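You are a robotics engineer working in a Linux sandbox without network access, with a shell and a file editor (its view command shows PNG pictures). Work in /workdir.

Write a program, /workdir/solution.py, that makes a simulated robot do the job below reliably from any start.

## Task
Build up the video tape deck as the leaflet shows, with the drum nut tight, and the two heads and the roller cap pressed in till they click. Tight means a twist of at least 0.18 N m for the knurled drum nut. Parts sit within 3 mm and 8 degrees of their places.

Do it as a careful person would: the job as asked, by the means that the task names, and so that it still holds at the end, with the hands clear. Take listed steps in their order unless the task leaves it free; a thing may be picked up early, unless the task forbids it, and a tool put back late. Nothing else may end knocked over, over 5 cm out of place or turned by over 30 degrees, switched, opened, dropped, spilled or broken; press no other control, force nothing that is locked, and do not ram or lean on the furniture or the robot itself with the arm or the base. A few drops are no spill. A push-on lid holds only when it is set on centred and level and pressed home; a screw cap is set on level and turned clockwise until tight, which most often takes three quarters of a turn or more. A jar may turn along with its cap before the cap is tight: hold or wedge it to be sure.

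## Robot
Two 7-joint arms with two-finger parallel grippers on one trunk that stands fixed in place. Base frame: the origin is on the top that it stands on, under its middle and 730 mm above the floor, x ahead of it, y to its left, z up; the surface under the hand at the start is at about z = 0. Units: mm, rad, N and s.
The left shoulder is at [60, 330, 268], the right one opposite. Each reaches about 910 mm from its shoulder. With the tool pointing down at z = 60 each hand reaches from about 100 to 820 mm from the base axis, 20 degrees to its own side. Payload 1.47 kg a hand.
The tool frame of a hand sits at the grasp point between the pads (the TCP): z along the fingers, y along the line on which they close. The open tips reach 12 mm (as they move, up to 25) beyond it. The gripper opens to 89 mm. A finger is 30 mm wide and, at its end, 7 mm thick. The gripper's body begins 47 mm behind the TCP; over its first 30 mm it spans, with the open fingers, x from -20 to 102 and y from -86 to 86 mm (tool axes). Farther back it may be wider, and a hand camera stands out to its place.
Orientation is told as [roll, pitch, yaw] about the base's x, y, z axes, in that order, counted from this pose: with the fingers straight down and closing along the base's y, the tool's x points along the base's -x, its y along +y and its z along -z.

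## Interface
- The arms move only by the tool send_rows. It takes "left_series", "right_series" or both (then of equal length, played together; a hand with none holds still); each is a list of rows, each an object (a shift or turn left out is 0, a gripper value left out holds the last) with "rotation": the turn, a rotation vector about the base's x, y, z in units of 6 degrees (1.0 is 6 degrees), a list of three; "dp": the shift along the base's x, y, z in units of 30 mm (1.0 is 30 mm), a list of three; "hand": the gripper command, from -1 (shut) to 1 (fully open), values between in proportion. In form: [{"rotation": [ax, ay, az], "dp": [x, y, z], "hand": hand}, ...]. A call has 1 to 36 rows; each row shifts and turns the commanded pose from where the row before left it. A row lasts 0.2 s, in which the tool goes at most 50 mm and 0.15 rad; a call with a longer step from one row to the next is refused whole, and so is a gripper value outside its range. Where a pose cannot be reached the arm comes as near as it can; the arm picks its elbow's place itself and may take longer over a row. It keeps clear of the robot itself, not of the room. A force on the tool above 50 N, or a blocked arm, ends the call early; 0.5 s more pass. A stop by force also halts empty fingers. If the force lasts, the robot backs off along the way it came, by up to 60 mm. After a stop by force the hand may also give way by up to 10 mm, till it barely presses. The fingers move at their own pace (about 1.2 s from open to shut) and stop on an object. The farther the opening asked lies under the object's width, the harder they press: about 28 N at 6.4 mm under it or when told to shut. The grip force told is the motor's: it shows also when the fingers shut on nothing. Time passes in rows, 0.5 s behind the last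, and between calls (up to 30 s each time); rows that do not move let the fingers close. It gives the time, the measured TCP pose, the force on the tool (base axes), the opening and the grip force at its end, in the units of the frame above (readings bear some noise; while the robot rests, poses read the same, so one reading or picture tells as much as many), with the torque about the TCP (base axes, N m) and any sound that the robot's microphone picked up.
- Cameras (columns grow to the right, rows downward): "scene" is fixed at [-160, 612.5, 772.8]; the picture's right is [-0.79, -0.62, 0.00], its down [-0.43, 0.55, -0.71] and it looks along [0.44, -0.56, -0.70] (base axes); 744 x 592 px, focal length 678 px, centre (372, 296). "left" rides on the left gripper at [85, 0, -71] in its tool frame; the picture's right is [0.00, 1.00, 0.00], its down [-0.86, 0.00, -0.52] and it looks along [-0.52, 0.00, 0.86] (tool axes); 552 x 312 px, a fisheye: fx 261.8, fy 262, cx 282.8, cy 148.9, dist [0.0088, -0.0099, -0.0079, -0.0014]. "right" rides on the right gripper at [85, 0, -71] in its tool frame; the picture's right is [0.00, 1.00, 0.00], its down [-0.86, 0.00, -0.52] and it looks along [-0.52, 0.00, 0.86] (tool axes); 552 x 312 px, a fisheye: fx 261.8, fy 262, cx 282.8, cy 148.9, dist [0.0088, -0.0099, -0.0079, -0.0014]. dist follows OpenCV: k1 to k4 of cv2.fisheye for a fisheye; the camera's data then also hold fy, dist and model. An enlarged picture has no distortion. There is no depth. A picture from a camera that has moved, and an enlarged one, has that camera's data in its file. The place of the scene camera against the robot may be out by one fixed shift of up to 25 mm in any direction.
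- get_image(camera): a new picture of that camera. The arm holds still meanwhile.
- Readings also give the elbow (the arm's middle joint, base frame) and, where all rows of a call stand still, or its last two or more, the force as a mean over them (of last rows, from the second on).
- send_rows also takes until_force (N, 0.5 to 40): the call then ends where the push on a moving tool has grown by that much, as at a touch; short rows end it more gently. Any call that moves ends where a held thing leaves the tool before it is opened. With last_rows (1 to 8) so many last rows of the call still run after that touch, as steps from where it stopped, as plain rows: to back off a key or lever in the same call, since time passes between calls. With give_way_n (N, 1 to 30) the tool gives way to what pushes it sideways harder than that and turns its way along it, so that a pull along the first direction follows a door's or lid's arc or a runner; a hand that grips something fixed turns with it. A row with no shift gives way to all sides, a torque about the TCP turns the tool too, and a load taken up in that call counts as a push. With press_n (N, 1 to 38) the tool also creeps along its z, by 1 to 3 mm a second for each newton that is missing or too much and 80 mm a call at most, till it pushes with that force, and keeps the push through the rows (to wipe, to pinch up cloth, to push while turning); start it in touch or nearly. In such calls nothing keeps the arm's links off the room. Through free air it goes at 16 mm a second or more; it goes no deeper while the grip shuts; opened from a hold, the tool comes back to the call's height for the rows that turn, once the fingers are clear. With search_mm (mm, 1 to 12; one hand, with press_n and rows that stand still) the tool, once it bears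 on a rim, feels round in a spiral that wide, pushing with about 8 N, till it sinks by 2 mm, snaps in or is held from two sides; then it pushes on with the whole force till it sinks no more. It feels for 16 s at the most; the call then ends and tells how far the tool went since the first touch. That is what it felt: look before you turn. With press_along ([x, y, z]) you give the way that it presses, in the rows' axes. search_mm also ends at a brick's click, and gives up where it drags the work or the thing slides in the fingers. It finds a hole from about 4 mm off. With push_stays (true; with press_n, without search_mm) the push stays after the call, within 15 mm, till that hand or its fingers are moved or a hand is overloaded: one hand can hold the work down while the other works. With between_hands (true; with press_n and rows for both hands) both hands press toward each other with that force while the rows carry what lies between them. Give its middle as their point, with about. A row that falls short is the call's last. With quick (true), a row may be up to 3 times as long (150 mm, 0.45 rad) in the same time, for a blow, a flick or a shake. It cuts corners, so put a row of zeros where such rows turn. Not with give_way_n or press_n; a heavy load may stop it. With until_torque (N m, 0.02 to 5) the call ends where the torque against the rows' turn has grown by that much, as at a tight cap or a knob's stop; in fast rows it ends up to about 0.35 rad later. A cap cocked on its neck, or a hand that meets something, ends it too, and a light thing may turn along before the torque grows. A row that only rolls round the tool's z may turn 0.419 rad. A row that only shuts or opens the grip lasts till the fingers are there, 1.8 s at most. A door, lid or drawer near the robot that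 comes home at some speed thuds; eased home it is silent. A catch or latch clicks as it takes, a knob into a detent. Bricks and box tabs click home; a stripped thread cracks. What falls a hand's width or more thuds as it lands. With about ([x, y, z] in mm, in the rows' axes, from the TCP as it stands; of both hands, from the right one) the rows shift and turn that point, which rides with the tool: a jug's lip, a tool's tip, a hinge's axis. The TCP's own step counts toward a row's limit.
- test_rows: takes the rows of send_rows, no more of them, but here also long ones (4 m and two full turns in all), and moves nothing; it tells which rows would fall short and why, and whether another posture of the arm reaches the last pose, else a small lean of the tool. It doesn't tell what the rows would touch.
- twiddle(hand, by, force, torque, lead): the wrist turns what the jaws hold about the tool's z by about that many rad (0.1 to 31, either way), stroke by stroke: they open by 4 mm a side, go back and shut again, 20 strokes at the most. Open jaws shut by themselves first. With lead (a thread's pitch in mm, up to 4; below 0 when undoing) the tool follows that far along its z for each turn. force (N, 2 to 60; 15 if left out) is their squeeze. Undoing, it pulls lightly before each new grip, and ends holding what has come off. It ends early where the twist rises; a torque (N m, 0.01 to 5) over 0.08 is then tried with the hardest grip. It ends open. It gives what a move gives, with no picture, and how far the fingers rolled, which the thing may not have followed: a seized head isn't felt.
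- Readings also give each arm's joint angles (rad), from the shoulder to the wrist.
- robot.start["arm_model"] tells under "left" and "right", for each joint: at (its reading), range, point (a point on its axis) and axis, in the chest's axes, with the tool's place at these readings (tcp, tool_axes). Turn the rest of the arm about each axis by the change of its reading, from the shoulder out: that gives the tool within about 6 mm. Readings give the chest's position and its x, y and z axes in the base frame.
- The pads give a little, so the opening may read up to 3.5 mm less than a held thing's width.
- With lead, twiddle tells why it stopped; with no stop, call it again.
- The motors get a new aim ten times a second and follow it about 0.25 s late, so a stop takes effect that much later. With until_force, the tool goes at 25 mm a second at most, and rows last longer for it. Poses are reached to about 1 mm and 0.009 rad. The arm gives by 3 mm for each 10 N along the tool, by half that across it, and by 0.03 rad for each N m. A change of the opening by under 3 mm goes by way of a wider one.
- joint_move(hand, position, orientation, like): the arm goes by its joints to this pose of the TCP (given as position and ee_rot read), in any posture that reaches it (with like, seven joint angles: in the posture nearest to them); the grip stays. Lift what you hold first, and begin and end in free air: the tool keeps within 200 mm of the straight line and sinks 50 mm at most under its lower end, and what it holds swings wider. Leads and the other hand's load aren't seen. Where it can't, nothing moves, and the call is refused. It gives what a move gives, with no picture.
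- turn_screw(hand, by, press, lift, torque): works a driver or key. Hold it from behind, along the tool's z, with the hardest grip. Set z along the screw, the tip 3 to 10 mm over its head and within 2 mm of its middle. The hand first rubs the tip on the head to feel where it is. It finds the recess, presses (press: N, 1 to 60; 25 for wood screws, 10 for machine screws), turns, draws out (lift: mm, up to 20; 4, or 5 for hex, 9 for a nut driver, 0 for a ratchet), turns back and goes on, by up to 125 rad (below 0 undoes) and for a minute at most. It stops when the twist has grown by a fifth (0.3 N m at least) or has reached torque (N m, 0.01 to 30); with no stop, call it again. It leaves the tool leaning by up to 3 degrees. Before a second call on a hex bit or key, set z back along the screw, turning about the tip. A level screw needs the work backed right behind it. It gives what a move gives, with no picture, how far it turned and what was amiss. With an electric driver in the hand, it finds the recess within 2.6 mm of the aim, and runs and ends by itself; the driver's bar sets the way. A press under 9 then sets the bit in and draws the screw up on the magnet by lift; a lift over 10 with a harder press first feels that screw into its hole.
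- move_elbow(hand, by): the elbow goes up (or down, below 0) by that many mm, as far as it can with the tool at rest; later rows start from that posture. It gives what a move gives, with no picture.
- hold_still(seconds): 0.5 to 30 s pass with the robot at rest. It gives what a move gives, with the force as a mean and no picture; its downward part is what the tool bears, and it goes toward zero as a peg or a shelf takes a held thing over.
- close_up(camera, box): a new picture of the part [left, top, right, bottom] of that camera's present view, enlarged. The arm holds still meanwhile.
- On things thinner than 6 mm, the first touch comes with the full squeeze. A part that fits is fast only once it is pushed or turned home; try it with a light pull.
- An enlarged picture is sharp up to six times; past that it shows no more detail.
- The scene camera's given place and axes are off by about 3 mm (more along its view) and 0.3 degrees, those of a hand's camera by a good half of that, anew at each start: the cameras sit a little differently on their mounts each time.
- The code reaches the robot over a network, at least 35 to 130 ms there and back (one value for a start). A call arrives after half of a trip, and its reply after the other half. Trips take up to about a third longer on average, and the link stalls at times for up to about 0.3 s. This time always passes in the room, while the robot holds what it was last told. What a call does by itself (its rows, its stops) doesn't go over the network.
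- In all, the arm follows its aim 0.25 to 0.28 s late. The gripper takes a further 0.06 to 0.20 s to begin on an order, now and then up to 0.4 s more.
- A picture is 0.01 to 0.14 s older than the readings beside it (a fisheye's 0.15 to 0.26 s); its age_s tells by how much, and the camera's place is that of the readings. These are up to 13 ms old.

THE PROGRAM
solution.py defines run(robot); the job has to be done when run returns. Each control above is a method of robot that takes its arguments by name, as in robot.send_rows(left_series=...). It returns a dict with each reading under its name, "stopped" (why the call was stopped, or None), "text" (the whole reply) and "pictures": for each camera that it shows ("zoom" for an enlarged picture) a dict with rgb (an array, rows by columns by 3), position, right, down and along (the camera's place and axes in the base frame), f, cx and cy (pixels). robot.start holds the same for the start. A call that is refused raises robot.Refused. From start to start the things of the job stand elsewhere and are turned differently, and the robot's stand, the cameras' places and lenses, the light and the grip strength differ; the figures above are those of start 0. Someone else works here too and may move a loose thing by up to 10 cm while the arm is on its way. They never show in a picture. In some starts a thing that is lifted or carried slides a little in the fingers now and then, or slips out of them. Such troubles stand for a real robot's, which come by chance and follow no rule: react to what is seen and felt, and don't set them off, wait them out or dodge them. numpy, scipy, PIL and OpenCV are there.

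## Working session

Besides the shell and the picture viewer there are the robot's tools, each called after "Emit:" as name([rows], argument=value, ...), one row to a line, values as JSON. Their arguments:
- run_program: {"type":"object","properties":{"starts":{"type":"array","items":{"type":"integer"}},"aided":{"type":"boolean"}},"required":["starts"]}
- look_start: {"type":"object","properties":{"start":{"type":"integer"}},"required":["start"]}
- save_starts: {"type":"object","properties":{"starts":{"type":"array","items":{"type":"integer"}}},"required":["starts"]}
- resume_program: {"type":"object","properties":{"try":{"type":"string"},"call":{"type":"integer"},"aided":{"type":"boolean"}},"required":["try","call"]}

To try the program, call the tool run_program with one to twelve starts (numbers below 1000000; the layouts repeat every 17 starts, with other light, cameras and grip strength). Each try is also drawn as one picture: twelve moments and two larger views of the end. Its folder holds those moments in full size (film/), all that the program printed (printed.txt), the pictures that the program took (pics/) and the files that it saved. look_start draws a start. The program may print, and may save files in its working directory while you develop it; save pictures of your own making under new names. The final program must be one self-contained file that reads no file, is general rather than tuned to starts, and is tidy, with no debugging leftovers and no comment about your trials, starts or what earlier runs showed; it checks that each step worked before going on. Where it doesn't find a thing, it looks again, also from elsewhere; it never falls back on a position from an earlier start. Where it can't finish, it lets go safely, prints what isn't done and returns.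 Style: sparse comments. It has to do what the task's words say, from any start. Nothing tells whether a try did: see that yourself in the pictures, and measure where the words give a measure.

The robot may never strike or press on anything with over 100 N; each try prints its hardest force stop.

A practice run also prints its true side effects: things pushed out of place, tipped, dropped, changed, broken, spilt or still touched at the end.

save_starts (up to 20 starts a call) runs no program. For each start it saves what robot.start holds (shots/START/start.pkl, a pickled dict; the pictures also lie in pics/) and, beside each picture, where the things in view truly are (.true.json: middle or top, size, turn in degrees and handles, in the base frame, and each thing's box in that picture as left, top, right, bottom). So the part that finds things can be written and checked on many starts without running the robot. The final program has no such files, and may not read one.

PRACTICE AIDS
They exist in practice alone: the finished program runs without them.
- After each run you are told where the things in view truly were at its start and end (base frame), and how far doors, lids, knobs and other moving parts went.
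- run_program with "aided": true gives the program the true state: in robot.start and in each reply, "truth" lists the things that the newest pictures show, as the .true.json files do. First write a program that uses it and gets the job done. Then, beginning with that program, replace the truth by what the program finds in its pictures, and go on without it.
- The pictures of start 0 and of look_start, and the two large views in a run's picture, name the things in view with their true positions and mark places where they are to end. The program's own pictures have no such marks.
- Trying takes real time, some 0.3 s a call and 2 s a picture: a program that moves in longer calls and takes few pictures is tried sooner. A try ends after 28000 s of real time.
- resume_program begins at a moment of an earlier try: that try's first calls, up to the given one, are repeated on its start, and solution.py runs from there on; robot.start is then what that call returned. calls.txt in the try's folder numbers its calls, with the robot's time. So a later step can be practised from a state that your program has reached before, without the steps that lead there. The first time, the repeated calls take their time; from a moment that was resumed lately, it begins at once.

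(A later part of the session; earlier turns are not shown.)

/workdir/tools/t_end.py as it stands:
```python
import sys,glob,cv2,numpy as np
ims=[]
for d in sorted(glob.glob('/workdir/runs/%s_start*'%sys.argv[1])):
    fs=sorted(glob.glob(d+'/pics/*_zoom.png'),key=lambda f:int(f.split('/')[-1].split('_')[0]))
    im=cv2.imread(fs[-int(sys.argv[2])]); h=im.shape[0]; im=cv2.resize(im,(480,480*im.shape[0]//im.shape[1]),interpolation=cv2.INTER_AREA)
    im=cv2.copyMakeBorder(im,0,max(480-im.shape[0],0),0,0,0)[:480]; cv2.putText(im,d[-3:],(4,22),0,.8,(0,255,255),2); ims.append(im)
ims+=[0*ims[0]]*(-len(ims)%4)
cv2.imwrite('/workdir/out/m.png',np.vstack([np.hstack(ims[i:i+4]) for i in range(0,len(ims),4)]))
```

Emit:
run_program(starts=[150,151,152,153,154,155,156,157,158,159])

```text
start 150: the program ran to its end; ended at 1533 s after 831 calls; force stops 0; side effects: none; picture: runs/040_start150/film.png
truly, at the start (base frame, mm): video tape deck middle [330.0, -46.0, 42.0], turned -88.0 degrees; large white gear middle [479.0, -446.0, 19.0], turned 6.0 degrees; small blue gear middle [382.0, -378.0, 19.0], turned -108.0 degrees; grey reel table middle [452.0, -333.0, 22.0], turned 78.0 degrees; black reel table middle [350.0, -469.0, 22.0], turned 16.0 degrees; orange clutch wheel middle [269.0, -368.0, 19.0], turned 83.0 degrees; dull lower drum middle [417.0, 377.0, 18.0], turned -155.0 degrees; green-topped head drum middle [140.0, -78.0, 8.0], turned -37.0 degrees; white guide roller middle [419.0, 268.0, 22.0], turned -23.0 degrees; white guide roller middle [166.0, 78.0, 13.0], turned 51.0 degrees; rubber pinch roller middle [180.0, -165.0, 11.0], turned 160.0 degrees; knurled drum nut middle [264.0, 157.0, 16.0], turned 43.0 degrees;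 red erase head middle [483.0, 205.0, 15.0], turned 138.0 degrees; silver sound head middle [308.0, 406.0, 15.0], turned 91.0 degrees; yellow roller cap middle [367.0, -214.0, 6.0], turned -135.0 degrees; tape deck leaflet middle [605.0, -50.0, 133.0], turned -90.0 degrees
truly, at the end (base frame, mm): video tape deck middle [330.0, -46.0, 42.0], turned -88.0 degrees; large white gear middle [335.0, -139.0, 47.0], turned 37.0 degrees; small blue gear middle [289.0, -140.0, 47.0], turned -46.0 degrees; grey reel table middle [270.0, 24.0, 50.0], turned 170.0 degrees; black reel table middle [272.0, -66.0, 50.0], turned 81.0 degrees; orange clutch wheel middle [271.0, -21.0, 47.0], turned 174.0 degrees; dull lower drum middle [377.0, -23.0, 49.0], turned -138.0 degrees; green-topped head drum middle [377.0, -23.0, 66.0], turned 130.0 degrees; white guide roller middle [345.0, -76.0, 52.0], turned -92.0 degrees; white guide roller middle [350.0, 28.0, 52.0], turned 84.0 degrees; rubber pinch roller middle [401.0, -148.0, 50.0], turned 116.0 degrees; knurled drum nut middle [377.0, -23.0, 81.0], turned 19.0 degrees; red erase head middle [388.0, 64.0, 49.0], turned -88.0 degrees; silver sound head middle [405.0, -94.0, 49.0], turned -88.0 degrees; yellow roller cap middle [401.0, -148.0, 68.0], turned -133.0 degrees; insulated wire reel middle [586.0, 504.0, 333.0], turned -128.0 degrees
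erase head: it is not between the fingers
drum nut: tightened with 0.32 N m
the deck is built

start 151: the program ran to its end; ended at 1464 s after 812 calls; force stops 0; side effects: none; picture: runs/040_start151/film.png
truly, at the start (base frame, mm): video tape deck middle [205.0, 12.0, 42.0], turned 107.0 degrees; large white gear middle [461.0, -197.0, 19.0], turned 100.0 degrees; small blue gear middle [241.0, -348.0, 19.0], turned 50.0 degrees; grey reel table middle [310.0, -224.0, 22.0], turned -100.0 degrees; black reel table middle [320.0, -403.0, 22.0], turned -153.0 degrees; orange clutch wheel middle [227.0, -186.0, 17.0], turned -44.0 degrees; dull lower drum middle [273.0, 232.0, 18.0], turned -117.0 degrees; green-topped head drum middle [504.0, 260.0, 17.0], turned 136.0 degrees; white guide roller middle [148.0, 256.0, 13.0], turned -177.0 degrees; white guide roller middle [481.0, 445.0, 13.0], turned -30.0 degrees; rubber pinch roller middle [472.0, -258.0, 20.0], turned 52.0 degrees; knurled drum nut middle [270.0, 444.0, 7.0], turned -49.0 degrees; red erase head middle [508.0, 64.0, 15.0], turned -27.0 degrees; silver sound head middle [409.0, 48.0, 15.0], turned -20.0 degrees; yellow roller cap middle [223.0, -295.0, 15.0], turned 101.0 degrees; thick copper wire spool middle [463.0, 566.0, 345.0], turned 86.0 degrees
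truly, at the end (base frame, mm): video tape deck middle [205.0, 12.0, 42.0], turned 107.0 degrees; large white gear middle [177.0, 100.0, 47.0], turned -168.0 degrees; small blue gear middle [221.0, 112.0, 47.0], turned 20.0 degrees; grey reel table middle [281.0, -40.0, 50.0], turned -16.0 degrees; black reel table middle [255.0, 46.0, 50.0], turned -21.0 degrees; orange clutch wheel middle [268.0, 3.0, 47.0], turned -51.0 degrees; dull lower drum middle [166.0, -23.0, 49.0], turned -71.0 degrees; green-topped head drum middle [165.0, -23.0, 66.0], turned 20.0 degrees; white guide roller middle [183.0, 37.0, 52.0], turned -130.0 degrees; white guide roller middle [206.0, -66.0, 52.0], turned 17.0 degrees; rubber pinch roller middle [110.0, 92.0, 50.0], turned -167.0 degrees; knurled drum nut middle [165.0, -23.0, 81.0], turned 160.0 degrees; red erase head middle [177.0, -109.0, 49.0], turned 106.0 degrees; silver sound head middle [120.0, 38.0, 49.0], turned -73.0 degrees; yellow roller cap middle [110.0, 92.0, 68.0], turned 72.0 degrees; parts carton middle [343.0, 563.0, 343.0], turned 170.0 degrees
drum nut: tightened with 0.31 N m
the deck is built

start 152: the program ran to its end; ended at 1453 s after 776 calls; force stops 0; side effects: none; picture: runs/040_start152/film.png
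truly, at the start (base frame, mm): video tape deck middle [376.0, -24.0, 42.0], turned 3.0 degrees; large white gear middle [512.0, -468.0, 10.0], turned -44.0 degrees; small blue gear middle [521.0, -370.0, 16.0], turned -142.0 degrees; grey reel table middle [165.0, -159.0, 13.0], turned 13.0 degrees; black reel table middle [487.0, -280.0, 22.0], turned -101.0 degrees; orange clutch wheel middle [219.0, -352.0, 19.0], turned 37.0 degrees; dull lower drum middle [448.0, 313.0, 18.0], turned -112.0 degrees; green-topped head drum middle [322.0, 187.0, 17.0], turned -58.0 degrees; white guide roller middle [251.0, 305.0, 22.0], turned -103.0 degrees; white guide roller middle [184.0, 79.0, 13.0], turned 127.0 degrees; rubber pinch roller middle [507.0, -227.0, 20.0], turned 121.0 degrees; knurled drum nut middle [463.0, 394.0, 11.0], turned 114.0 degrees; red erase head middle [307.0, 258.0, 24.0], turned 25.0 degrees; silver sound head middle [509.0, 162.0, 15.0], turned 94.0 degrees; yellow roller cap middle [190.0, -457.0, 6.0], turned 161.0 degrees; thick copper wire spool middle [463.0, 566.0, 345.0], turned 86.0 degrees
truly, at the end (base frame, mm): video tape deck middle [376.0, -24.0, 42.0], turned 3.0 degrees; large white gear middle [469.0, -18.0, 47.0], turned 154.0 degrees; small blue gear middle [470.0, -64.0, 47.0], turned -109.0 degrees; grey reel table middle [307.0, -85.0, 50.0], turned 46.0 degrees; black reel table middle [397.0, -81.0, 50.0], turned -67.0 degrees; orange clutch wheel middle [352.0, -83.0, 47.0], turned -170.0 degrees; dull lower drum middle [352.0, 23.0, 49.0], turned -176.0 degrees; green-topped head drum middle [352.0, 23.0, 66.0], turned -71.0 degrees; white guide roller middle [406.0, -9.0, 52.0], turned 172.0 degrees; white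 guide roller middle [302.0, -6.0, 52.0], turned 160.0 degrees; rubber pinch roller middle [477.0, 49.0, 50.0], turned 80.0 degrees; knurled drum nut middle [352.0, 23.0, 81.0], turned 62.0 degrees; red erase head middle [266.0, 33.0, 49.0], turned 3.0 degrees; silver sound head middle [423.0, 52.0, 49.0], turned 3.0 degrees; yellow roller cap middle [477.0, 49.0, 68.0], turned -76.0 degrees; parts carton middle [343.0, 563.0, 343.0], turned 170.0 degrees
drum nut: tightened with 0.32 N m
roller cap: the right arm finds no free way
small gear: it is no longer where it was
the deck is built

start 153: the program ran to its end; ended at 1573 s after 829 calls; force stops 0; side effects: none; picture: runs/040_start153/film.png
truly, at the start (base frame, mm): video tape deck middle [363.0, -11.0, 42.0], turned -82.0 degrees; large white gear middle [451.0, -213.0, 19.0], turned -77.0 degrees; small blue gear middle [269.0, -212.0, 19.0], turned -103.0 degrees; grey reel table middle [214.0, -391.0, 21.0], turned -143.0 degrees; black reel table middle [471.0, -305.0, 22.0], turned 95.0 degrees; orange clutch wheel middle [401.0, -291.0, 19.0], turned 106.0 degrees; dull lower drum middle [177.0, 367.0, 9.0], turned -174.0 degrees; green-topped head drum middle [476.0, 206.0, 17.0], turned -17.0 degrees; white guide roller middle [596.0, 241.0, 13.0], turned 17.0 degrees; white guide roller middle [195.0, 61.0, 13.0], turned 94.0 degrees; rubber pinch roller middle [261.0, -297.0, 20.0], turned 78.0 degrees; knurled drum nut middle [171.0, 277.0, 7.0], turned 60.0 degrees; red erase head middle [236.0, 441.0, 15.0], turned 173.0 degrees; silver sound head middle [412.0, 168.0, 9.0], turned -146.0 degrees; yellow roller cap middle [467.0, -454.0, 6.0], turned -89.0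 degrees; parts carton middle [343.0, 563.0, 343.0], turned 170.0 degrees
truly, at the end (base frame, mm): video tape deck middle [363.0, -11.0, 42.0], turned -82.0 degrees; large white gear middle [378.0, -102.0, 47.0], turned -68.0 degrees; small blue gear middle [333.0, -109.0, 47.0], turned -50.0 degrees; grey reel table middle [296.0, 52.0, 50.0], turned 57.0 degrees; black reel table middle [309.0, -37.0, 50.0], turned 178.0 degrees; orange clutch wheel middle [302.0, 7.0, 47.0], turned 160.0 degrees; dull lower drum middle [408.0, 17.0, 49.0], turned -16.0 degrees; green-topped head drum middle [408.0, 17.0, 66.0], turned -39.0 degrees; white guide roller middle [375.0, 65.0, 52.0], turned 86.0 degrees; white guide roller middle [382.0, -39.0, 52.0], turned 146.0 degrees; rubber pinch roller middle [446.0, -104.0, 50.0], turned 146.0 degrees; knurled drum nut middle [408.0, 17.0, 81.0], turned -77.0 degrees; red erase head middle [410.0, 104.0, 49.0], turned 98.0 degrees; silver sound head middle [444.0, -50.0, 49.0], turned 98.0 degrees; yellow roller cap middle [445.0, -105.0, 68.0], turned -50.0 degrees; parts carton middle [343.0, 563.0, 343.0], turned 170.0 degrees
drum nut: tightened with 0.34 N m
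the deck is built

start 154: the program ran to its end; ended at 1554 s after 827 calls; force stops 0; side effects: none; picture: runs/040_start154/film.png
truly, at the start (base frame, mm): video tape deck middle [371.0, -72.0, 42.0], turned 88.0 degrees; large white gear middle [45.0, -456.0, 10.0], turned 1.0 degrees; small blue gear middle [590.0, -337.0, 10.0], turned -159.0 degrees; grey reel table middle [100.0, -122.0, 13.0], turned -53.0 degrees; black reel table middle [423.0, -303.0, 22.0], turned 120.0 degrees; orange clutch wheel middle [321.0, -420.0, 19.0], turned -46.0 degrees; dull lower drum middle [463.0, 325.0, 18.0], turned -130.0 degrees; green-topped head drum middle [320.0, 133.0, 14.0], turned -134.0 degrees; white guide roller middle [329.0, 226.0, 22.0], turned 107.0 degrees; white guide roller middle [170.0, 82.0, 13.0], turned -47.0 degrees; rubber pinch roller middle [330.0, -489.0, 11.0], turned -40.0 degrees; knurled drum nut middle [168.0, 354.0, 12.0], turned -126.0 degrees; red erase head middle [213.0, 15.0, 15.0], turned 159.0 degrees; silver sound head middle [218.0, 277.0, 24.0], turned -36.0 degrees; yellow roller cap middle [214.0, -341.0, 15.0], turned -10.0 degrees; tape deck leaflet middle [605.0, -80.0, 133.0], turned -90.0 degrees
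truly, at the end (base frame, mm): video tape deck middle [371.0, -72.0, 42.0], turned 88.0 degrees; large white gear middle [372.0, 21.0, 47.0], turned 139.0 degrees; small blue gear middle [418.0, 19.0, 47.0], turned -130.0 degrees; grey reel table middle [427.0, -145.0, 50.0], turned -131.0 degrees; black reel table middle [430.0, -55.0, 50.0], turned 178.0 degrees; orange clutch wheel middle [428.0, -100.0, 47.0], turned -18.0 degrees; dull lower drum middle [323.0, -92.0, 49.0], turned 153.0 degrees; green-topped head drum middle [323.0, -92.0, 66.0], turned 176.0 degrees; white guide roller middle [358.0, -41.0, 52.0], turned 15.0 degrees; white guide roller middle [348.0, -145.0, 52.0], turned 8.0 degrees; rubber pinch roller middle [306.0, 35.0, 50.0], turned 3.0 degrees; knurled drum nut middle [323.0, -92.0, 81.0], turned -122.0 degrees; red erase head middle [306.0, -178.0, 49.0], turned 89.0 degrees; silver sound head middle [299.0, -20.0, 49.0], turned 88.0 degrees; yellow roller cap middle [306.0, 34.0, 68.0], turned -129.0 degrees; parts carton middle [293.0, 513.0, 343.0], turned 170.0 degrees
drum nut: tightened with 0.31 N m
the deck is built

start 155: the program ran to its end; ended at 1370 s after 756 calls; force stops 0; side effects: none; picture: runs/040_start155/film.png
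truly, at the start (base frame, mm): video tape deck middle [393.0, -2.0, 42.0], turned 99.0 degrees; large white gear middle [428.0, -203.0, 19.0], turned 109.0 degrees; small blue gear middle [426.0, -468.0, 10.0], turned 112.0 degrees; grey reel table middle [340.0, -226.0, 22.0], turned 150.0 degrees; black reel table middle [567.0, -375.0, 13.0], turned 101.0 degrees; orange clutch wheel middle [178.0, 9.0, 10.0], turned 38.0 degrees; dull lower drum middle [582.0, 324.0, 9.0], turned -20.0 degrees; green-topped head drum middle [433.0, 216.0, 17.0], turned -109.0 degrees; white guide roller middle [423.0, 367.0, 22.0], turned -72.0 degrees; white guide roller middle [345.0, 413.0, 22.0], turned 97.0 degrees; rubber pinch roller middle [257.0, -287.0, 20.0], turned -57.0 degrees; knurled drum nut middle [212.0, 363.0, 16.0], turned -119.0 degrees; red erase head middle [424.0, 461.0, 15.0], turned -127.0 degrees; silver sound head middle [216.0, 298.0, 24.0], turned 110.0 degrees; yellow roller cap middle [452.0, -306.0, 15.0], turned -7.0 degrees; parts carton middle [343.0, 563.0, 343.0], turned 170.0 degrees
truly, at the end (base frame, mm): video tape deck middle [314.0, 30.0, 42.0], turned 99.0 degrees; large white gear middle [297.0, 121.0, 47.0], turned -180.0 degrees; small blue gear middle [343.0, 128.0, 47.0], turned 166.0 degrees; grey reel table middle [383.0, -32.0, 50.0], turned -140.0 degrees; black reel table middle [369.0, 57.0, 50.0], turned 155.0 degrees; orange clutch wheel middle [376.0, 13.0, 47.0], turned 16.0 degrees; dull lower drum middle [270.0, 1.0, 49.0], turned -42.0 degrees; green-topped head drum middle [270.0, 0.0, 66.0], turned -100.0 degrees; white guide roller middle [304.0, -47.0, 52.0], turned 107.0 degrees; white guide roller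 middle [296.0, 57.0, 52.0], turned 2.0 degrees; rubber pinch roller middle [230.0, 122.0, 50.0], turned -94.0 degrees; knurled drum nut middle [270.0, 1.0, 81.0], turned 155.0 degrees; red erase head middle [270.0, -86.0, 49.0], turned -81.0 degrees; silver sound head middle [233.0, 67.0, 49.0], turned -81.0 degrees; yellow roller cap middle [230.0, 122.0, 68.0], turned 107.0 degrees; parts carton middle [343.0, 563.0, 343.0], turned 170.0 degrees
drum nut: tightened with 0.30 N m
the deck is built

start 156: the program ran to its end; ended at 1554 s after 859 calls; force stops 0; side effects: none; picture: runs/040_start156/film.png
truly, at the start (base frame, mm): video tape deck middle [379.0, -33.0, 42.0], turned 162.0 degrees; large white gear middle [649.0, -319.0, 10.0], turned 51.0 degrees; small blue gear middle [481.0, -270.0, 19.0], turned -108.0 degrees; grey reel table middle [554.0, -281.0, 13.0], turned 88.0 degrees; black reel table middle [234.0, -363.0, 22.0], turned 109.0 degrees; orange clutch wheel middle [442.0, -426.0, 17.0], turned -13.0 degrees; dull lower drum middle [568.0, 268.0, 9.0], turned 5.0 degrees; green-topped head drum middle [594.0, 363.0, 8.0], turned 123.0 degrees; white guide roller middle [357.0, 155.0, 13.0], turned -140.0 degrees; white guide roller middle [185.0, 266.0, 13.0], turned 30.0 degrees; rubber pinch roller middle [299.0, -424.0, 20.0], turned -98.0 degrees; knurled drum nut middle [268.0, 210.0, 16.0], turned 128.0 degrees; red erase head middle [415.0, 333.0, 24.0], turned -38.0 degrees; silver sound head middle [235.0, 323.0, 24.0], turned -112.0 degrees; yellow roller cap middle [387.0, -282.0, 15.0], turned 164.0 degrees; tape deck leaflet middle [655.0, 0.0, 133.0], turned -90.0 degrees
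truly, at the end (base frame, mm): video tape deck middle [379.0, -33.0, 42.0], turned 162.0 degrees; large white gear middle [291.0, -7.0, 47.0], turned 35.0 degrees; small blue gear middle [305.0, 37.0, 47.0], turned -34.0 degrees; grey reel table middle [466.0, 1.0, 50.0], turned 113.0 degrees; black reel table middle [380.0, 28.0, 50.0], turned 171.0 degrees; orange clutch wheel middle [423.0, 15.0, 47.0], turned 22.0 degrees; dull lower drum middle [386.0, -85.0, 49.0], turned -58.0 degrees; green-topped head drum middle [386.0, -85.0, 66.0], turned 76.0 degrees; white guide roller middle [443.0, -76.0, 52.0], turned -56.0 degrees; white guide roller middle [347.0, -37.0, 52.0], turned -150.0 degrees; rubber pinch roller middle [260.0, -66.0, 50.0], turned 19.0 degrees; knurled drum nut middle [386.0, -85.0, 81.0], turned 177.0 degrees; red erase head middle [464.0, -124.0, 50.0], turned -18.0 degrees; silver sound head middle [310.0, -88.0, 50.0], turned 162.0 degrees; yellow roller cap middle [260.0, -66.0, 68.0], turned -148.0 degrees; parts carton middle [343.0, 563.0, 343.0], turned 170.0 degrees
erase head: stopped (left hand): the held thing left the tool
drum nut: tightened with 0.32 N m
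large gear: stopped in row 11 (right hand): the held thing left the tool
black reel: stopped (right hand): the held thing left the tool
the deck is built

start 157: the program ran to its end; ended at 1290 s after 693 calls; force stops 0; side effects: none; picture: runs/040_start157/film.png
truly, at the start (base frame, mm): video tape deck middle [394.0, 14.0, 42.0], turned -82.0 degrees; large white gear middle [416.0, -223.0, 19.0], turned 139.0 degrees; small blue gear middle [211.0, -337.0, 19.0], turned 71.0 degrees; grey reel table middle [488.0, -424.0, 20.0], turned -149.0 degrees; black reel table middle [367.0, -311.0, 22.0], turned -109.0 degrees; orange clutch wheel middle [321.0, -177.0, 17.0], turned 57.0 degrees; dull lower drum middle [249.0, 235.0, 18.0], turned -164.0 degrees; green-topped head drum middle [421.0, 435.0, 13.0], turned 40.0 degrees; white guide roller middle [332.0, 296.0, 22.0], turned -170.0 degrees; white guide roller middle [318.0, 381.0, 22.0], turned 12.0 degrees; rubber pinch roller middle [180.0, 2.0, 11.0], turned 157.0 degrees; knurled drum nut middle [580.0, 267.0, 7.0], turned -179.0 degrees; red erase head middle [240.0, 342.0, 24.0], turned 38.0 degrees; silver sound head middle [274.0, 436.0, 15.0], turned -155.0 degrees; yellow roller cap middle [244.0, -204.0, 15.0], turned 112.0 degrees; parts carton middle [343.0, 563.0, 343.0], turned 170.0 degrees
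truly, at the end (base frame, mm): video tape deck middle [394.0, 14.0, 42.0], turned -82.0 degrees; large white gear middle [409.0, -77.0, 47.0], turned 162.0 degrees; small blue gear middle [364.0, -83.0, 47.0], turned -116.0 degrees; grey reel table middle [326.0, 77.0, 50.0], turned -105.0 degrees; black reel table middle [339.0, -12.0, 50.0], turned -42.0 degrees; orange clutch wheel middle [333.0, 33.0, 47.0], turned 89.0 degrees; dull lower drum middle [439.0, 43.0, 49.0], turned 143.0 degrees; green-topped head drum middle [438.0, 42.0, 66.0], turned 31.0 degrees; white guide roller middle [412.0, -14.0, 52.0], turned 109.0 degrees; white guide roller middle [405.0, 91.0, 52.0], turned -71.0 degrees; rubber pinch roller middle [476.0, -79.0, 50.0], turned -150.0 degrees; knurled drum nut middle [438.0, 43.0, 81.0], turned 135.0 degrees; red erase head middle [440.0, 130.0, 49.0], turned 98.0 degrees; silver sound head middle [474.0, -25.0, 49.0], turned 98.0 degrees; yellow roller cap middle [476.0, -79.0, 68.0], turned -180.0 degrees; parts carton middle [343.0, 563.0, 343.0], turned 170.0 degrees
drum nut: tightened with 0.30 N m
the deck is built

start 158: the program ran to its end; ended at 1734 s after 945 calls; force stops 0; side effects: none; picture: runs/040_start158/film.png
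truly, at the start (base frame, mm): video tape deck middle [268.0, -44.0, 42.0], turned -144.0 degrees; large white gear middle [465.0, -360.0, 19.0], turned -11.0 degrees; small blue gear middle [219.0, -484.0, 10.0], turned 109.0 degrees; grey reel table middle [283.0, -265.0, 22.0], turned 18.0 degrees; black reel table middle [583.0, -354.0, 13.0], turned 62.0 degrees; orange clutch wheel middle [165.0, -313.0, 17.0], turned 134.0 degrees; dull lower drum middle [195.0, 321.0, 18.0], turned 32.0 degrees; green-topped head drum middle [459.0, 321.0, 17.0], turned -138.0 degrees; white guide roller middle [375.0, 130.0, 7.0], turned 158.0 degrees; white guide roller middle [409.0, 180.0, 22.0], turned 98.0 degrees; rubber pinch roller middle [355.0, -468.0, 10.0], turned 3.0 degrees; knurled drum nut middle [240.0, 152.0, 16.0], turned 77.0 degrees; red erase head middle [271.0, 357.0, 24.0], turned -12.0 degrees; silver sound head middle [459.0, 396.0, 15.0], turned -96.0 degrees; yellow roller cap middle [445.0, -235.0, 15.0], turned 159.0 degrees; thick copper wire spool middle [413.0, 516.0, 345.0], turned 86.0 degrees
truly, at the end (base frame, mm): video tape deck middle [268.0, -44.0, 42.0], turned -144.0 degrees; large white gear middle [195.0, -100.0, 47.0], turned -96.0 degrees; small blue gear middle [167.0, -63.0, 47.0], turned -34.0 degrees; grey reel table middle [291.0, 45.0, 50.0], turned 53.0 degrees; black reel table middle [219.0, -8.0, 50.0], turned -155.0 degrees; orange clutch wheel middle [255.0, 19.0, 47.0], turned -121.0 degrees; dull lower drum middle [314.0, -70.0, 49.0], turned 96.0 degrees; green-topped head drum middle [314.0, -70.0, 66.0], turned 123.0 degrees; white guide roller middle [252.0, -73.0, 52.0], turned -137.0 degrees; white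 guide roller middle [341.0, -18.0, 52.0], turned 44.0 degrees; rubber pinch roller middle [224.0, -161.0, 50.0], turned -160.0 degrees; knurled drum nut middle [314.0, -70.0, 81.0], turned 87.0 degrees; red erase head middle [391.0, -30.0, 49.0], turned -144.0 degrees; silver sound head middle [271.0, -133.0, 50.0], turned -144.0 degrees; yellow roller cap middle [224.0, -160.0, 68.0], turned 14.0 degrees; parts carton middle [293.0, 513.0, 343.0], turned 170.0 degrees
lower drum: it is no longer where it was
drum nut: tightened with 0.31 N m
the deck is built

start 159: the program ran to its end; ended at 1611 s after 934 calls; force stops 0; side effects: none; picture: runs/040_start159/film.png
truly, at the start (base frame, mm): video tape deck middle [403.0, 4.0, 42.0], turned -91.0 degrees; large white gear middle [456.0, -241.0, 19.0], turned -53.0 degrees; small blue gear middle [253.0, -213.0, 17.0], turned 143.0 degrees; grey reel table middle [186.0, -150.0, 13.0], turned -84.0 degrees; black reel table middle [242.0, -413.0, 22.0], turned 53.0 degrees; orange clutch wheel middle [176.0, 17.0, 10.0], turned -105.0 degrees; dull lower drum middle [426.0, 225.0, 18.0], turned 154.0 degrees; green-topped head drum middle [317.0, 324.0, 17.0], turned -149.0 degrees; white guide roller middle [487.0, 217.0, 22.0], turned 90.0 degrees; white guide roller middle [185.0, 161.0, 13.0], turned -36.0 degrees; rubber pinch roller middle [269.0, -309.0, 20.0], turned -67.0 degrees; knurled drum nut middle [183.0, 215.0, 7.0], turned 158.0 degrees; red erase head middle [202.0, 313.0, 7.0], turned -113.0 degrees; silver sound head middle [259.0, 152.0, 15.0], turned -151.0 degrees; yellow roller cap middle [471.0, -407.0, 15.0], turned 69.0 degrees; parts carton middle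 [343.0, 563.0, 343.0], turned 170.0 degrees
truly, at the end (base frame, mm): video tape deck middle [403.0, 4.0, 42.0], turned -91.0 degrees; large white gear middle [403.0, -88.0, 47.0], turned -40.0 degrees; small blue gear middle [356.0, -87.0, 47.0], turned 124.0 degrees; grey reel table middle [347.0, 77.0, 50.0], turned 93.0 degrees; black reel table middle [345.0, -13.0, 50.0], turned -174.0 degrees; orange clutch wheel middle [346.0, 32.0, 47.0], turned -121.0 degrees; dull lower drum middle [452.0, 25.0, 49.0], turned 77.0 degrees; green-topped head drum middle [452.0, 24.0, 66.0], turned 163.0 degrees; white guide roller middle [417.0, -26.0, 52.0], turned 40.0 degrees; white guide roller middle [427.0, 77.0, 52.0], turned 7.0 degrees; rubber pinch roller middle [469.0, -102.0, 50.0], turned 21.0 degrees; knurled drum nut middle [452.0, 25.0, 81.0], turned -142.0 degrees; red erase head middle [468.0, 110.0, 50.0], turned -92.0 degrees; silver sound head middle [476.0, -48.0, 49.0], turned -92.0 degrees; yellow roller cap middle [468.0, -102.0, 68.0], turned 143.0 degrees; parts carton middle [343.0, 563.0, 343.0], turned 170.0 degrees
drum nut: tightened with 0.25 N m
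clutch wheel: it is no longer where it was
the deck is built
```

```bash
cd /workdir; cat tools/t_seat.py; sed -n 60,125p src/c_model.py; python3 tools/t_end.py 040 1; ls out | head -80
```

```text
exec(open('/workdir/tools/lib.py').read())
names=['large gear','small gear','grey reel','black reel','clutch wheel','lower drum','head drum','guide roller','guide roller','pinch roller','drum nut','erase head','sound head','roller cap']
P=parts_in_order()
for line in sys.stdin:
    k,rest=line.split(':'); v=np.array(rest.split(),float); D=pose((v[0],v[1],0),rot_z(v[2]*DEG)); xyz=v[3:45].reshape(14,3)
    err=[min(np.linalg.norm(p.middle(D@p.seat)-x) for p in P if p.name==n) for n,x in zip(names,xyz)]
    print(k,'worst %.1f mm (%s)'%(max(err),names[np.argmax(err)]),'heads turned',[abs((a-v[2]+90)%180-90) for a in v[45:].tolist()])
        self.height = shape.points[:, 2].max()
        self.radius = np.hypot(*shape.points[:, :2].T).max()
        self.bulk = np.hypot(self.radius, self.height / 2)
        self.flip = pose((0, 0, self.height), rot_y(np.pi))
        self.spins = np.array([pose(R=rot_z(a * DEG)) for a in range(0, 360, 15 if self.round else 180)])
        self.crisp = .37 if 'gear' in name else .62  # the share of its edges that a good picture shows
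        self.T, self.lost_at = None, None
        self.handled, self.offered, self.fitted = False, False, False
        self.not_at, self.put_at, self.failed_grips, self.misread = [], [], [], []

    def lose(self, point):
        self.T, self.lost_at = None, point

    def middle(self, T=None):
        return apply(self.T if T is None else T, [0, 0, self.height / 2])

    def resting(self, point, R):
        """The pose, turned by R, with the middle over point and the lowest edge at its height."""
        return pose([*(point - R[:, 2] * self.height / 2)[:2], point[2] - (self.shape.points @ R[2]).min()], R)


def parts_in_order():
    """The parts in the order of the leaflet's steps."""
    def on(post, above=0):
        x, y, _, collar, _, top = POSTS[post]
        return (x, y, collar + above), top

    def into(socket):
        return (*SOCKETS[socket][:2], PLATE), SOCKET_TOP

    def wheel(name, disc, hub, rings, hole):
        shape = turned([(disc[0], 0, *disc[1:]), (hub[0], disc[1], *hub[1:])], rings, [(hole, 'hole')])
        return Part(name, shape, hub[0], (11, hub[1]), *on(name), keel=np.arctan2(hub[1] - disc[1], hub[0] - disc[0]))

    sound = head((13, 9), 'mirror', 1.8, 1, [(2., 13.2, 15.6), (2., 25.2, 27.6)])
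    erase = head((7, 9), 'red', 1.3, 0, [(3., 13, 27.4)])
    lower = turned([(28.9, 0, 18, 'steel')], [(20, 18, 'amber'), (8.9, 18, 'steel')], [(4.4, 'hole')])
    upper = turned([(28.9, 0, 16, 'mirror')], [(24, 16, 'green'), (11, 16, 'mirror')], [(4.5, 'hole')])
    nut = turned([(7.5, 0, 4, 'brass'), (13.2, 4, 14, 'brass')], [], [(4.5, 'hole')])
    pinch = turned([(10.8, 0, 22, 'black')], [], [(5.4, 'brass'), (3.5, 'hole')])
    cap = turned([(8, 0, 10.6, 'yellow'), (6.7, 10.6, 12, 'yellow')])
    guide = turned([(7.4, 0, 2.3, 'brass'), (6.5, 2.3, 22.7, 'ivory'), (7.4, 22.7, 25, 'brass')], [], [(3.3, 'hole')])
    return [
        Part('sound head', sound, (13, 9), (14, 30), *into('sound'), clicks=True),
        Part('erase head', erase, (7, 9), (14, 30), *into('erase'), clicks=True),
        Part('lower drum', lower, 29, (4, 18), *on('drum')),
        Part('head drum', upper, 29, (4, 16), *on('drum', 18)),
        Part('drum nut', nut, 13, (4, 14), *on('drum', 34), screws=True),
        Part('pinch roller', pinch, 11, (6, 22), *on('pinch'), two_ended=True),
        Part('roller cap', cap, 8, (3, 11), *on('pinch', 22), clicks=True),
        Part('guide roller', guide, 7.5, (8, 25), *on('left guide'), two_ended=True),
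        Part('guide roller', guide, 7.5, (8, 25), *on('right guide'), two_ended=True),
        wheel('small gear', (16.7, 8, 'blue'), (7.9, 20, 'blue'), [(11, 8, 'blue')], 3.3),
        wheel('large gear', (27.5, 8, 'ivory'), (7.9, 20, 'ivory'), [(22.2, 8, 'ivory')], 3.3),
        wheel('clutch wheel', (19.3, 8.8, 'black'), (7.7, 20, 'orange'), [(15, 8.8, 'orange'), (15, 0, 'orange')], 3.3),
        wheel('black reel', (24.9, 8.3, 'black'), (8.3, 26, 'black'), [(19.9, 8.3, 'steel'), (14, 8.3, 'black')], 2.8),
        wheel('grey reel', (24.9, 8.3, 'grey'), (8.3, 26, 'grey'), [(19.9, 8.3, 'steel'), (14, 8.3, 'grey')], 2.8)]


FITTINGS = deck_shape(False)


c1.txt
c2.txt
col.pkl
deckfit.pkl
final_v1.py
final_v2.py
gt.pkl
jm.pkl
leaflet.png
m.png
m1.png
m134.png
m2.png
m3.png
mast.pkl
p0.txt
p1.txt
park.txt
park_a.txt
park_b.txt
ref.png
s0.txt
s1.txt
scenes0.png
scenes1.png
scenes2.png
surv0.pkl
surv1.pkl
surv10.pkl
surv11.pkl
surv12.pkl
surv13.pkl
surv14.pkl
surv15.pkl
surv16.pkl
surv2.pkl
surv4.pkl
surv5.pkl
surv6.pkl
surv7.pkl
surv8.pkl
```

View /workdir/out/m.png

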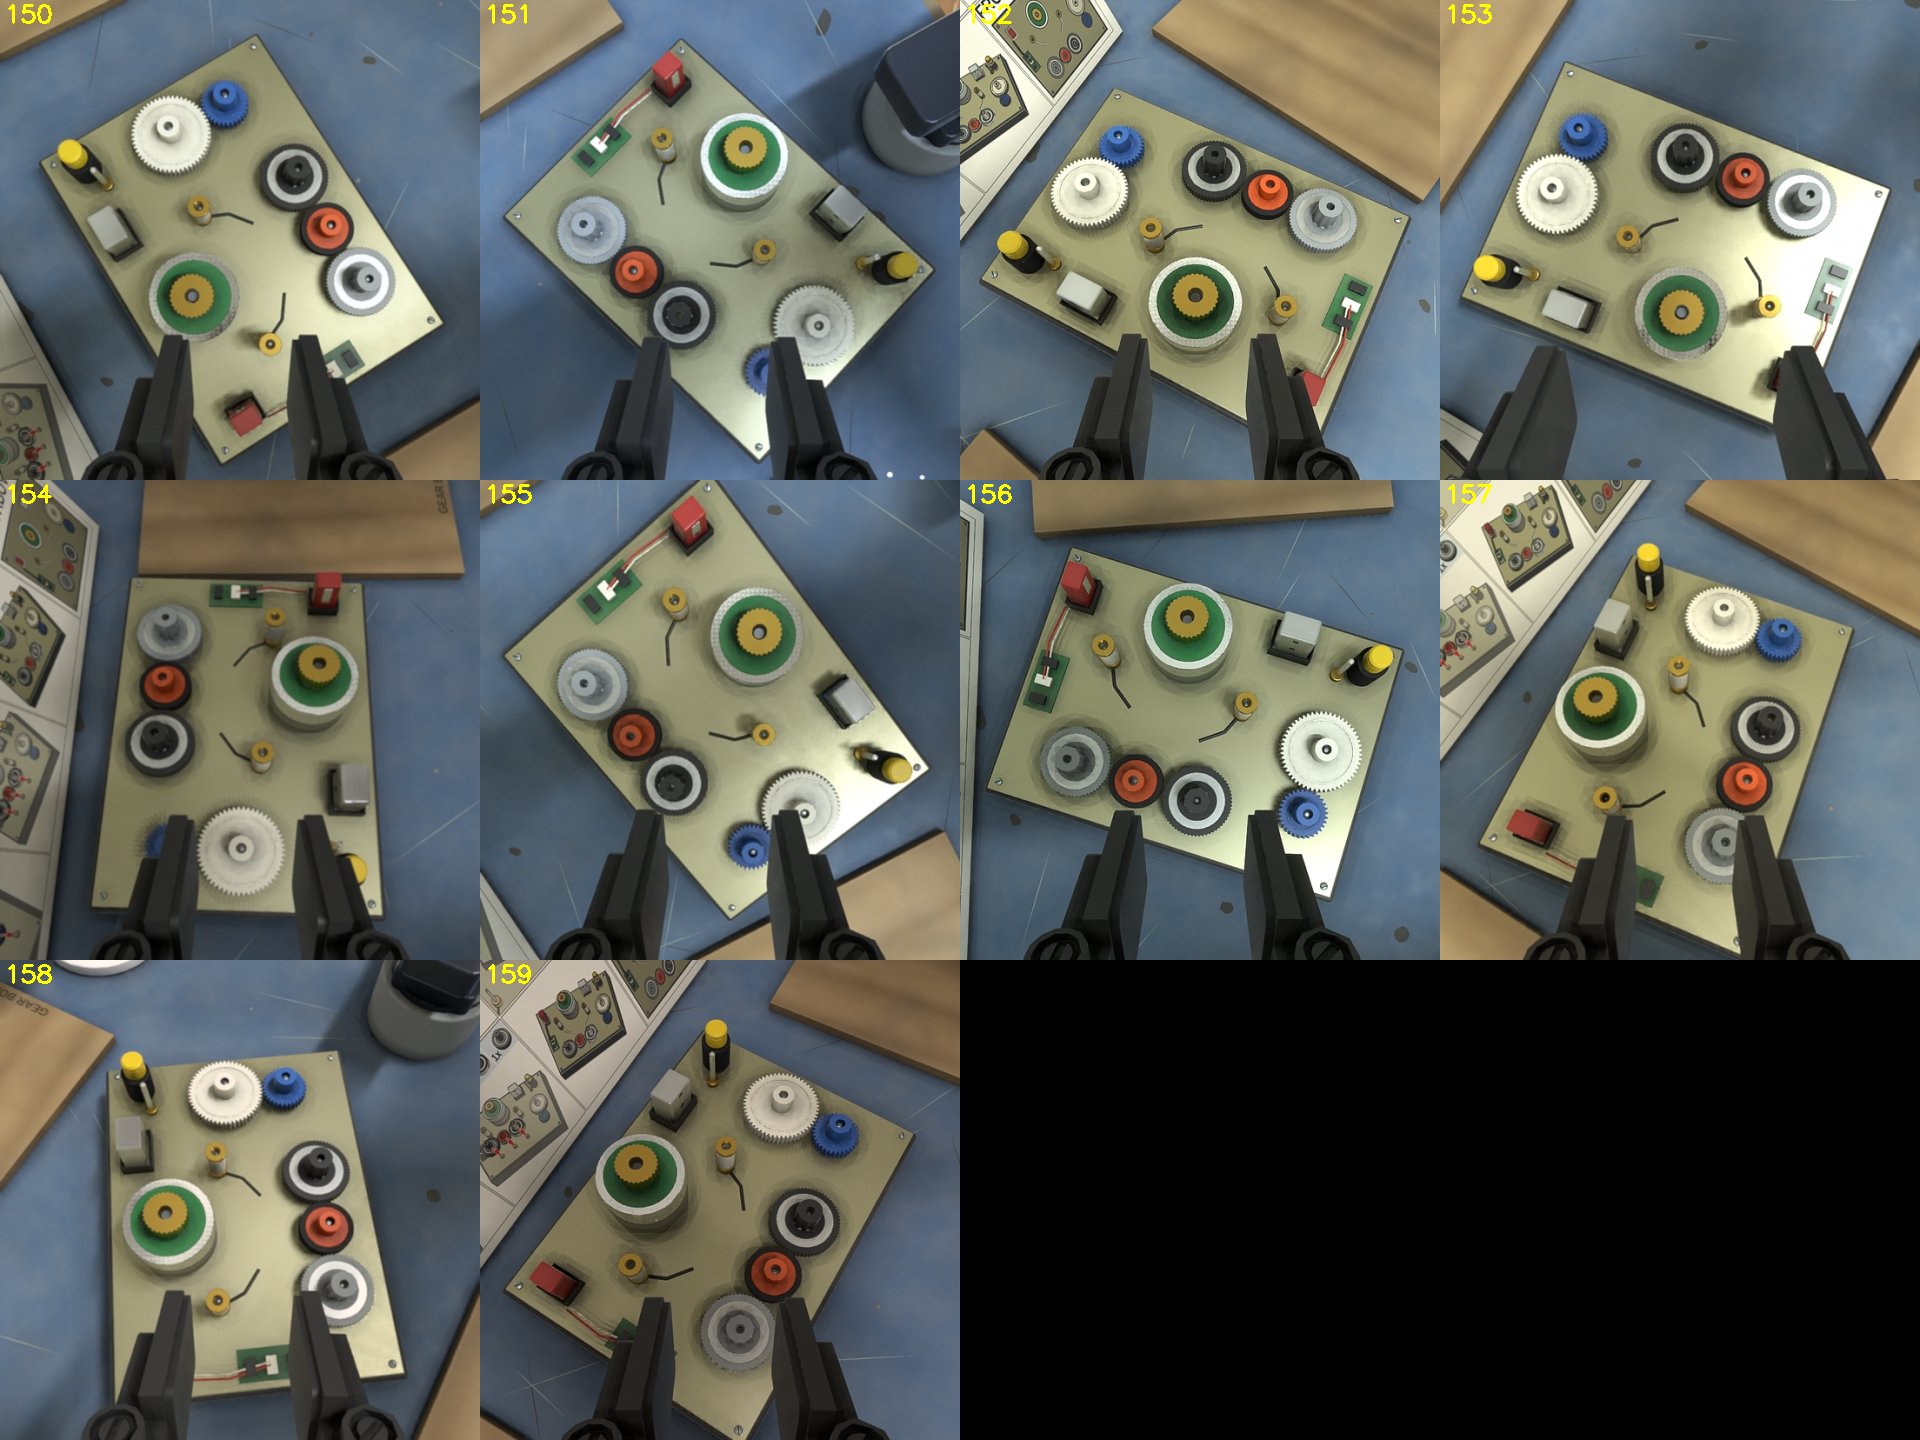

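```bash
cd /workdir; python3 tools/t_seat.py <<'E'
150: 330 -46 -88 335 -139 47 289 -140 47 270 24 50 272 -66 50 271 -21 47 377 -23 49 377 -23 66 345 -76 52 350 28 52 401 -148 50 377 -23 81 388 64 49 405 -94 49 401 -148 68 -88 -88
151: 205 12 107 177 100 47 221 112 47 281 -40 50 255 46 50 268 3 47 166 -23 49 165 -23 66 183 37 52 206 -66 52 110 92 50 165 -23 81 177 -109 49 120 38 49 110 92 68 106 -73
152: 376 -24 3 469 -18 47 470 -64 47 307 -85 50 397 -81 50 352 -83 47 352 23 49 352 23 66 406 -9 52 302 -6 52 477 49 50 352 23 81 266 33 49 423 52 49 477 49 68 3 3
153: 363 -11 -82 378 -102 47 333 -109 47 296 52 50 309 -37 50 302 7 47 408 17 49 408 17 66 375 65 52 382 -39 52 446 -104 50 408 17 81 410 104 49 444 -50 49 445 -105 68 98 98
154: 371 -72 88 372 21 47 418 19 47 427 -145 50 430 -55 50 428 -100 47 323 -92 49 323 -92 66 358 -41 52 348 -145 52 306 35 50 323 -92 81 306 -178 49 299 -20 49 306 34 68 89 88
155: 314 30 99 297 121 47 343 128 47 383 -32 50 369 57 50 376 13 47 270 1 49 270 0 66 304 -47 52 296 57 52 230 122 50 270 1 81 270 -86 49 233 67 49 230 122 68 -81 -81
156: 379 -33 162 291 -7 47 305 37 47 466 1 50 380 28 50 423 15 47 386 -85 49 386 -85 66 443 -76 52 347 -37 52 260 -66 50 386 -85 81 464 -124 50 310 -88 50 260 -66 68 -18 162
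157: 394 14 -82 409 -77 47 364 -83 47 326 77 50 339 -12 50 333 33 47 439 43 49 438 42 66 412 -14 52 405 91 52 476 -79 50 438 43 81 440 130 49 474 -25 49 476 -79 68 98 98
158: 268 -44 -144 195 -100 47 167 -63 47 291 45 50 219 -8 50 255 19 47 314 -70 49 314 -70 66 252 -73 52 341 -18 52 224 -161 50 314 -70 81 391 -30 49 271 -133 50 224 -160 68 -144 -144
159: 403 4 -91 403 -88 47 356 -87 47 347 77 50 345 -13 50 346 32 47 452 25 49 452 24 66 417 -26 52 427 77 52 469 -102 50 452 25 81 468 110 50 476 -48 49 468 -102 68 -92 -92
E
ls runs/040_start155 runs/040_start155/film | head -40; head -5 runs/040_start155/calls.txt; cat runs/040_start155/printed.txt; cmp solution.py runs/040_start155/solution.py && echo same
```

```text
150 worst 1.2 mm (roller cap) heads turned [np.float64(0.0), np.float64(0.0)]
151 worst 1.2 mm (small gear) heads turned [np.float64(1.0), np.float64(0.0)]
152 worst 1.6 mm (erase head) heads turned [np.float64(0.0), np.float64(0.0)]
153 worst 1.3 mm (pinch roller) heads turned [np.float64(0.0), np.float64(0.0)]
154 worst 1.7 mm (guide roller) heads turned [np.float64(1.0), np.float64(0.0)]
155 worst 1.2 mm (roller cap) heads turned [np.float64(0.0), np.float64(0.0)]
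156 worst 2.1 mm (erase head) heads turned [np.float64(0.0), np.float64(0.0)]
157 worst 1.1 mm (roller cap) heads turned [np.float64(0.0), np.float64(0.0)]
158 worst 1.2 mm (grey reel) heads turned [np.float64(0.0), np.float64(0.0)]
159 worst 1.9 mm (erase head) heads turned [np.float64(1.0), np.float64(1.0)]
runs/040_start155:
calls.txt
film
film.png
pics
printed.txt
solution.py

runs/040_start155/film:
00_0s.png
01_38s.png
02_83s.png
03_158s.png
04_226s.png
05_314s.png
06_483s.png
07_669s.png
08_873s.png
09_1020s.png
10_1193s.png
11_1370s.png
1 7.0 s send_rows
2 9.3 s joint_move
3 10.7 s joint_move
4 16.6 s joint_move
5 17.7 s hold_still
drum nut: tightened with 0.30 N m
the deck is built
same
```

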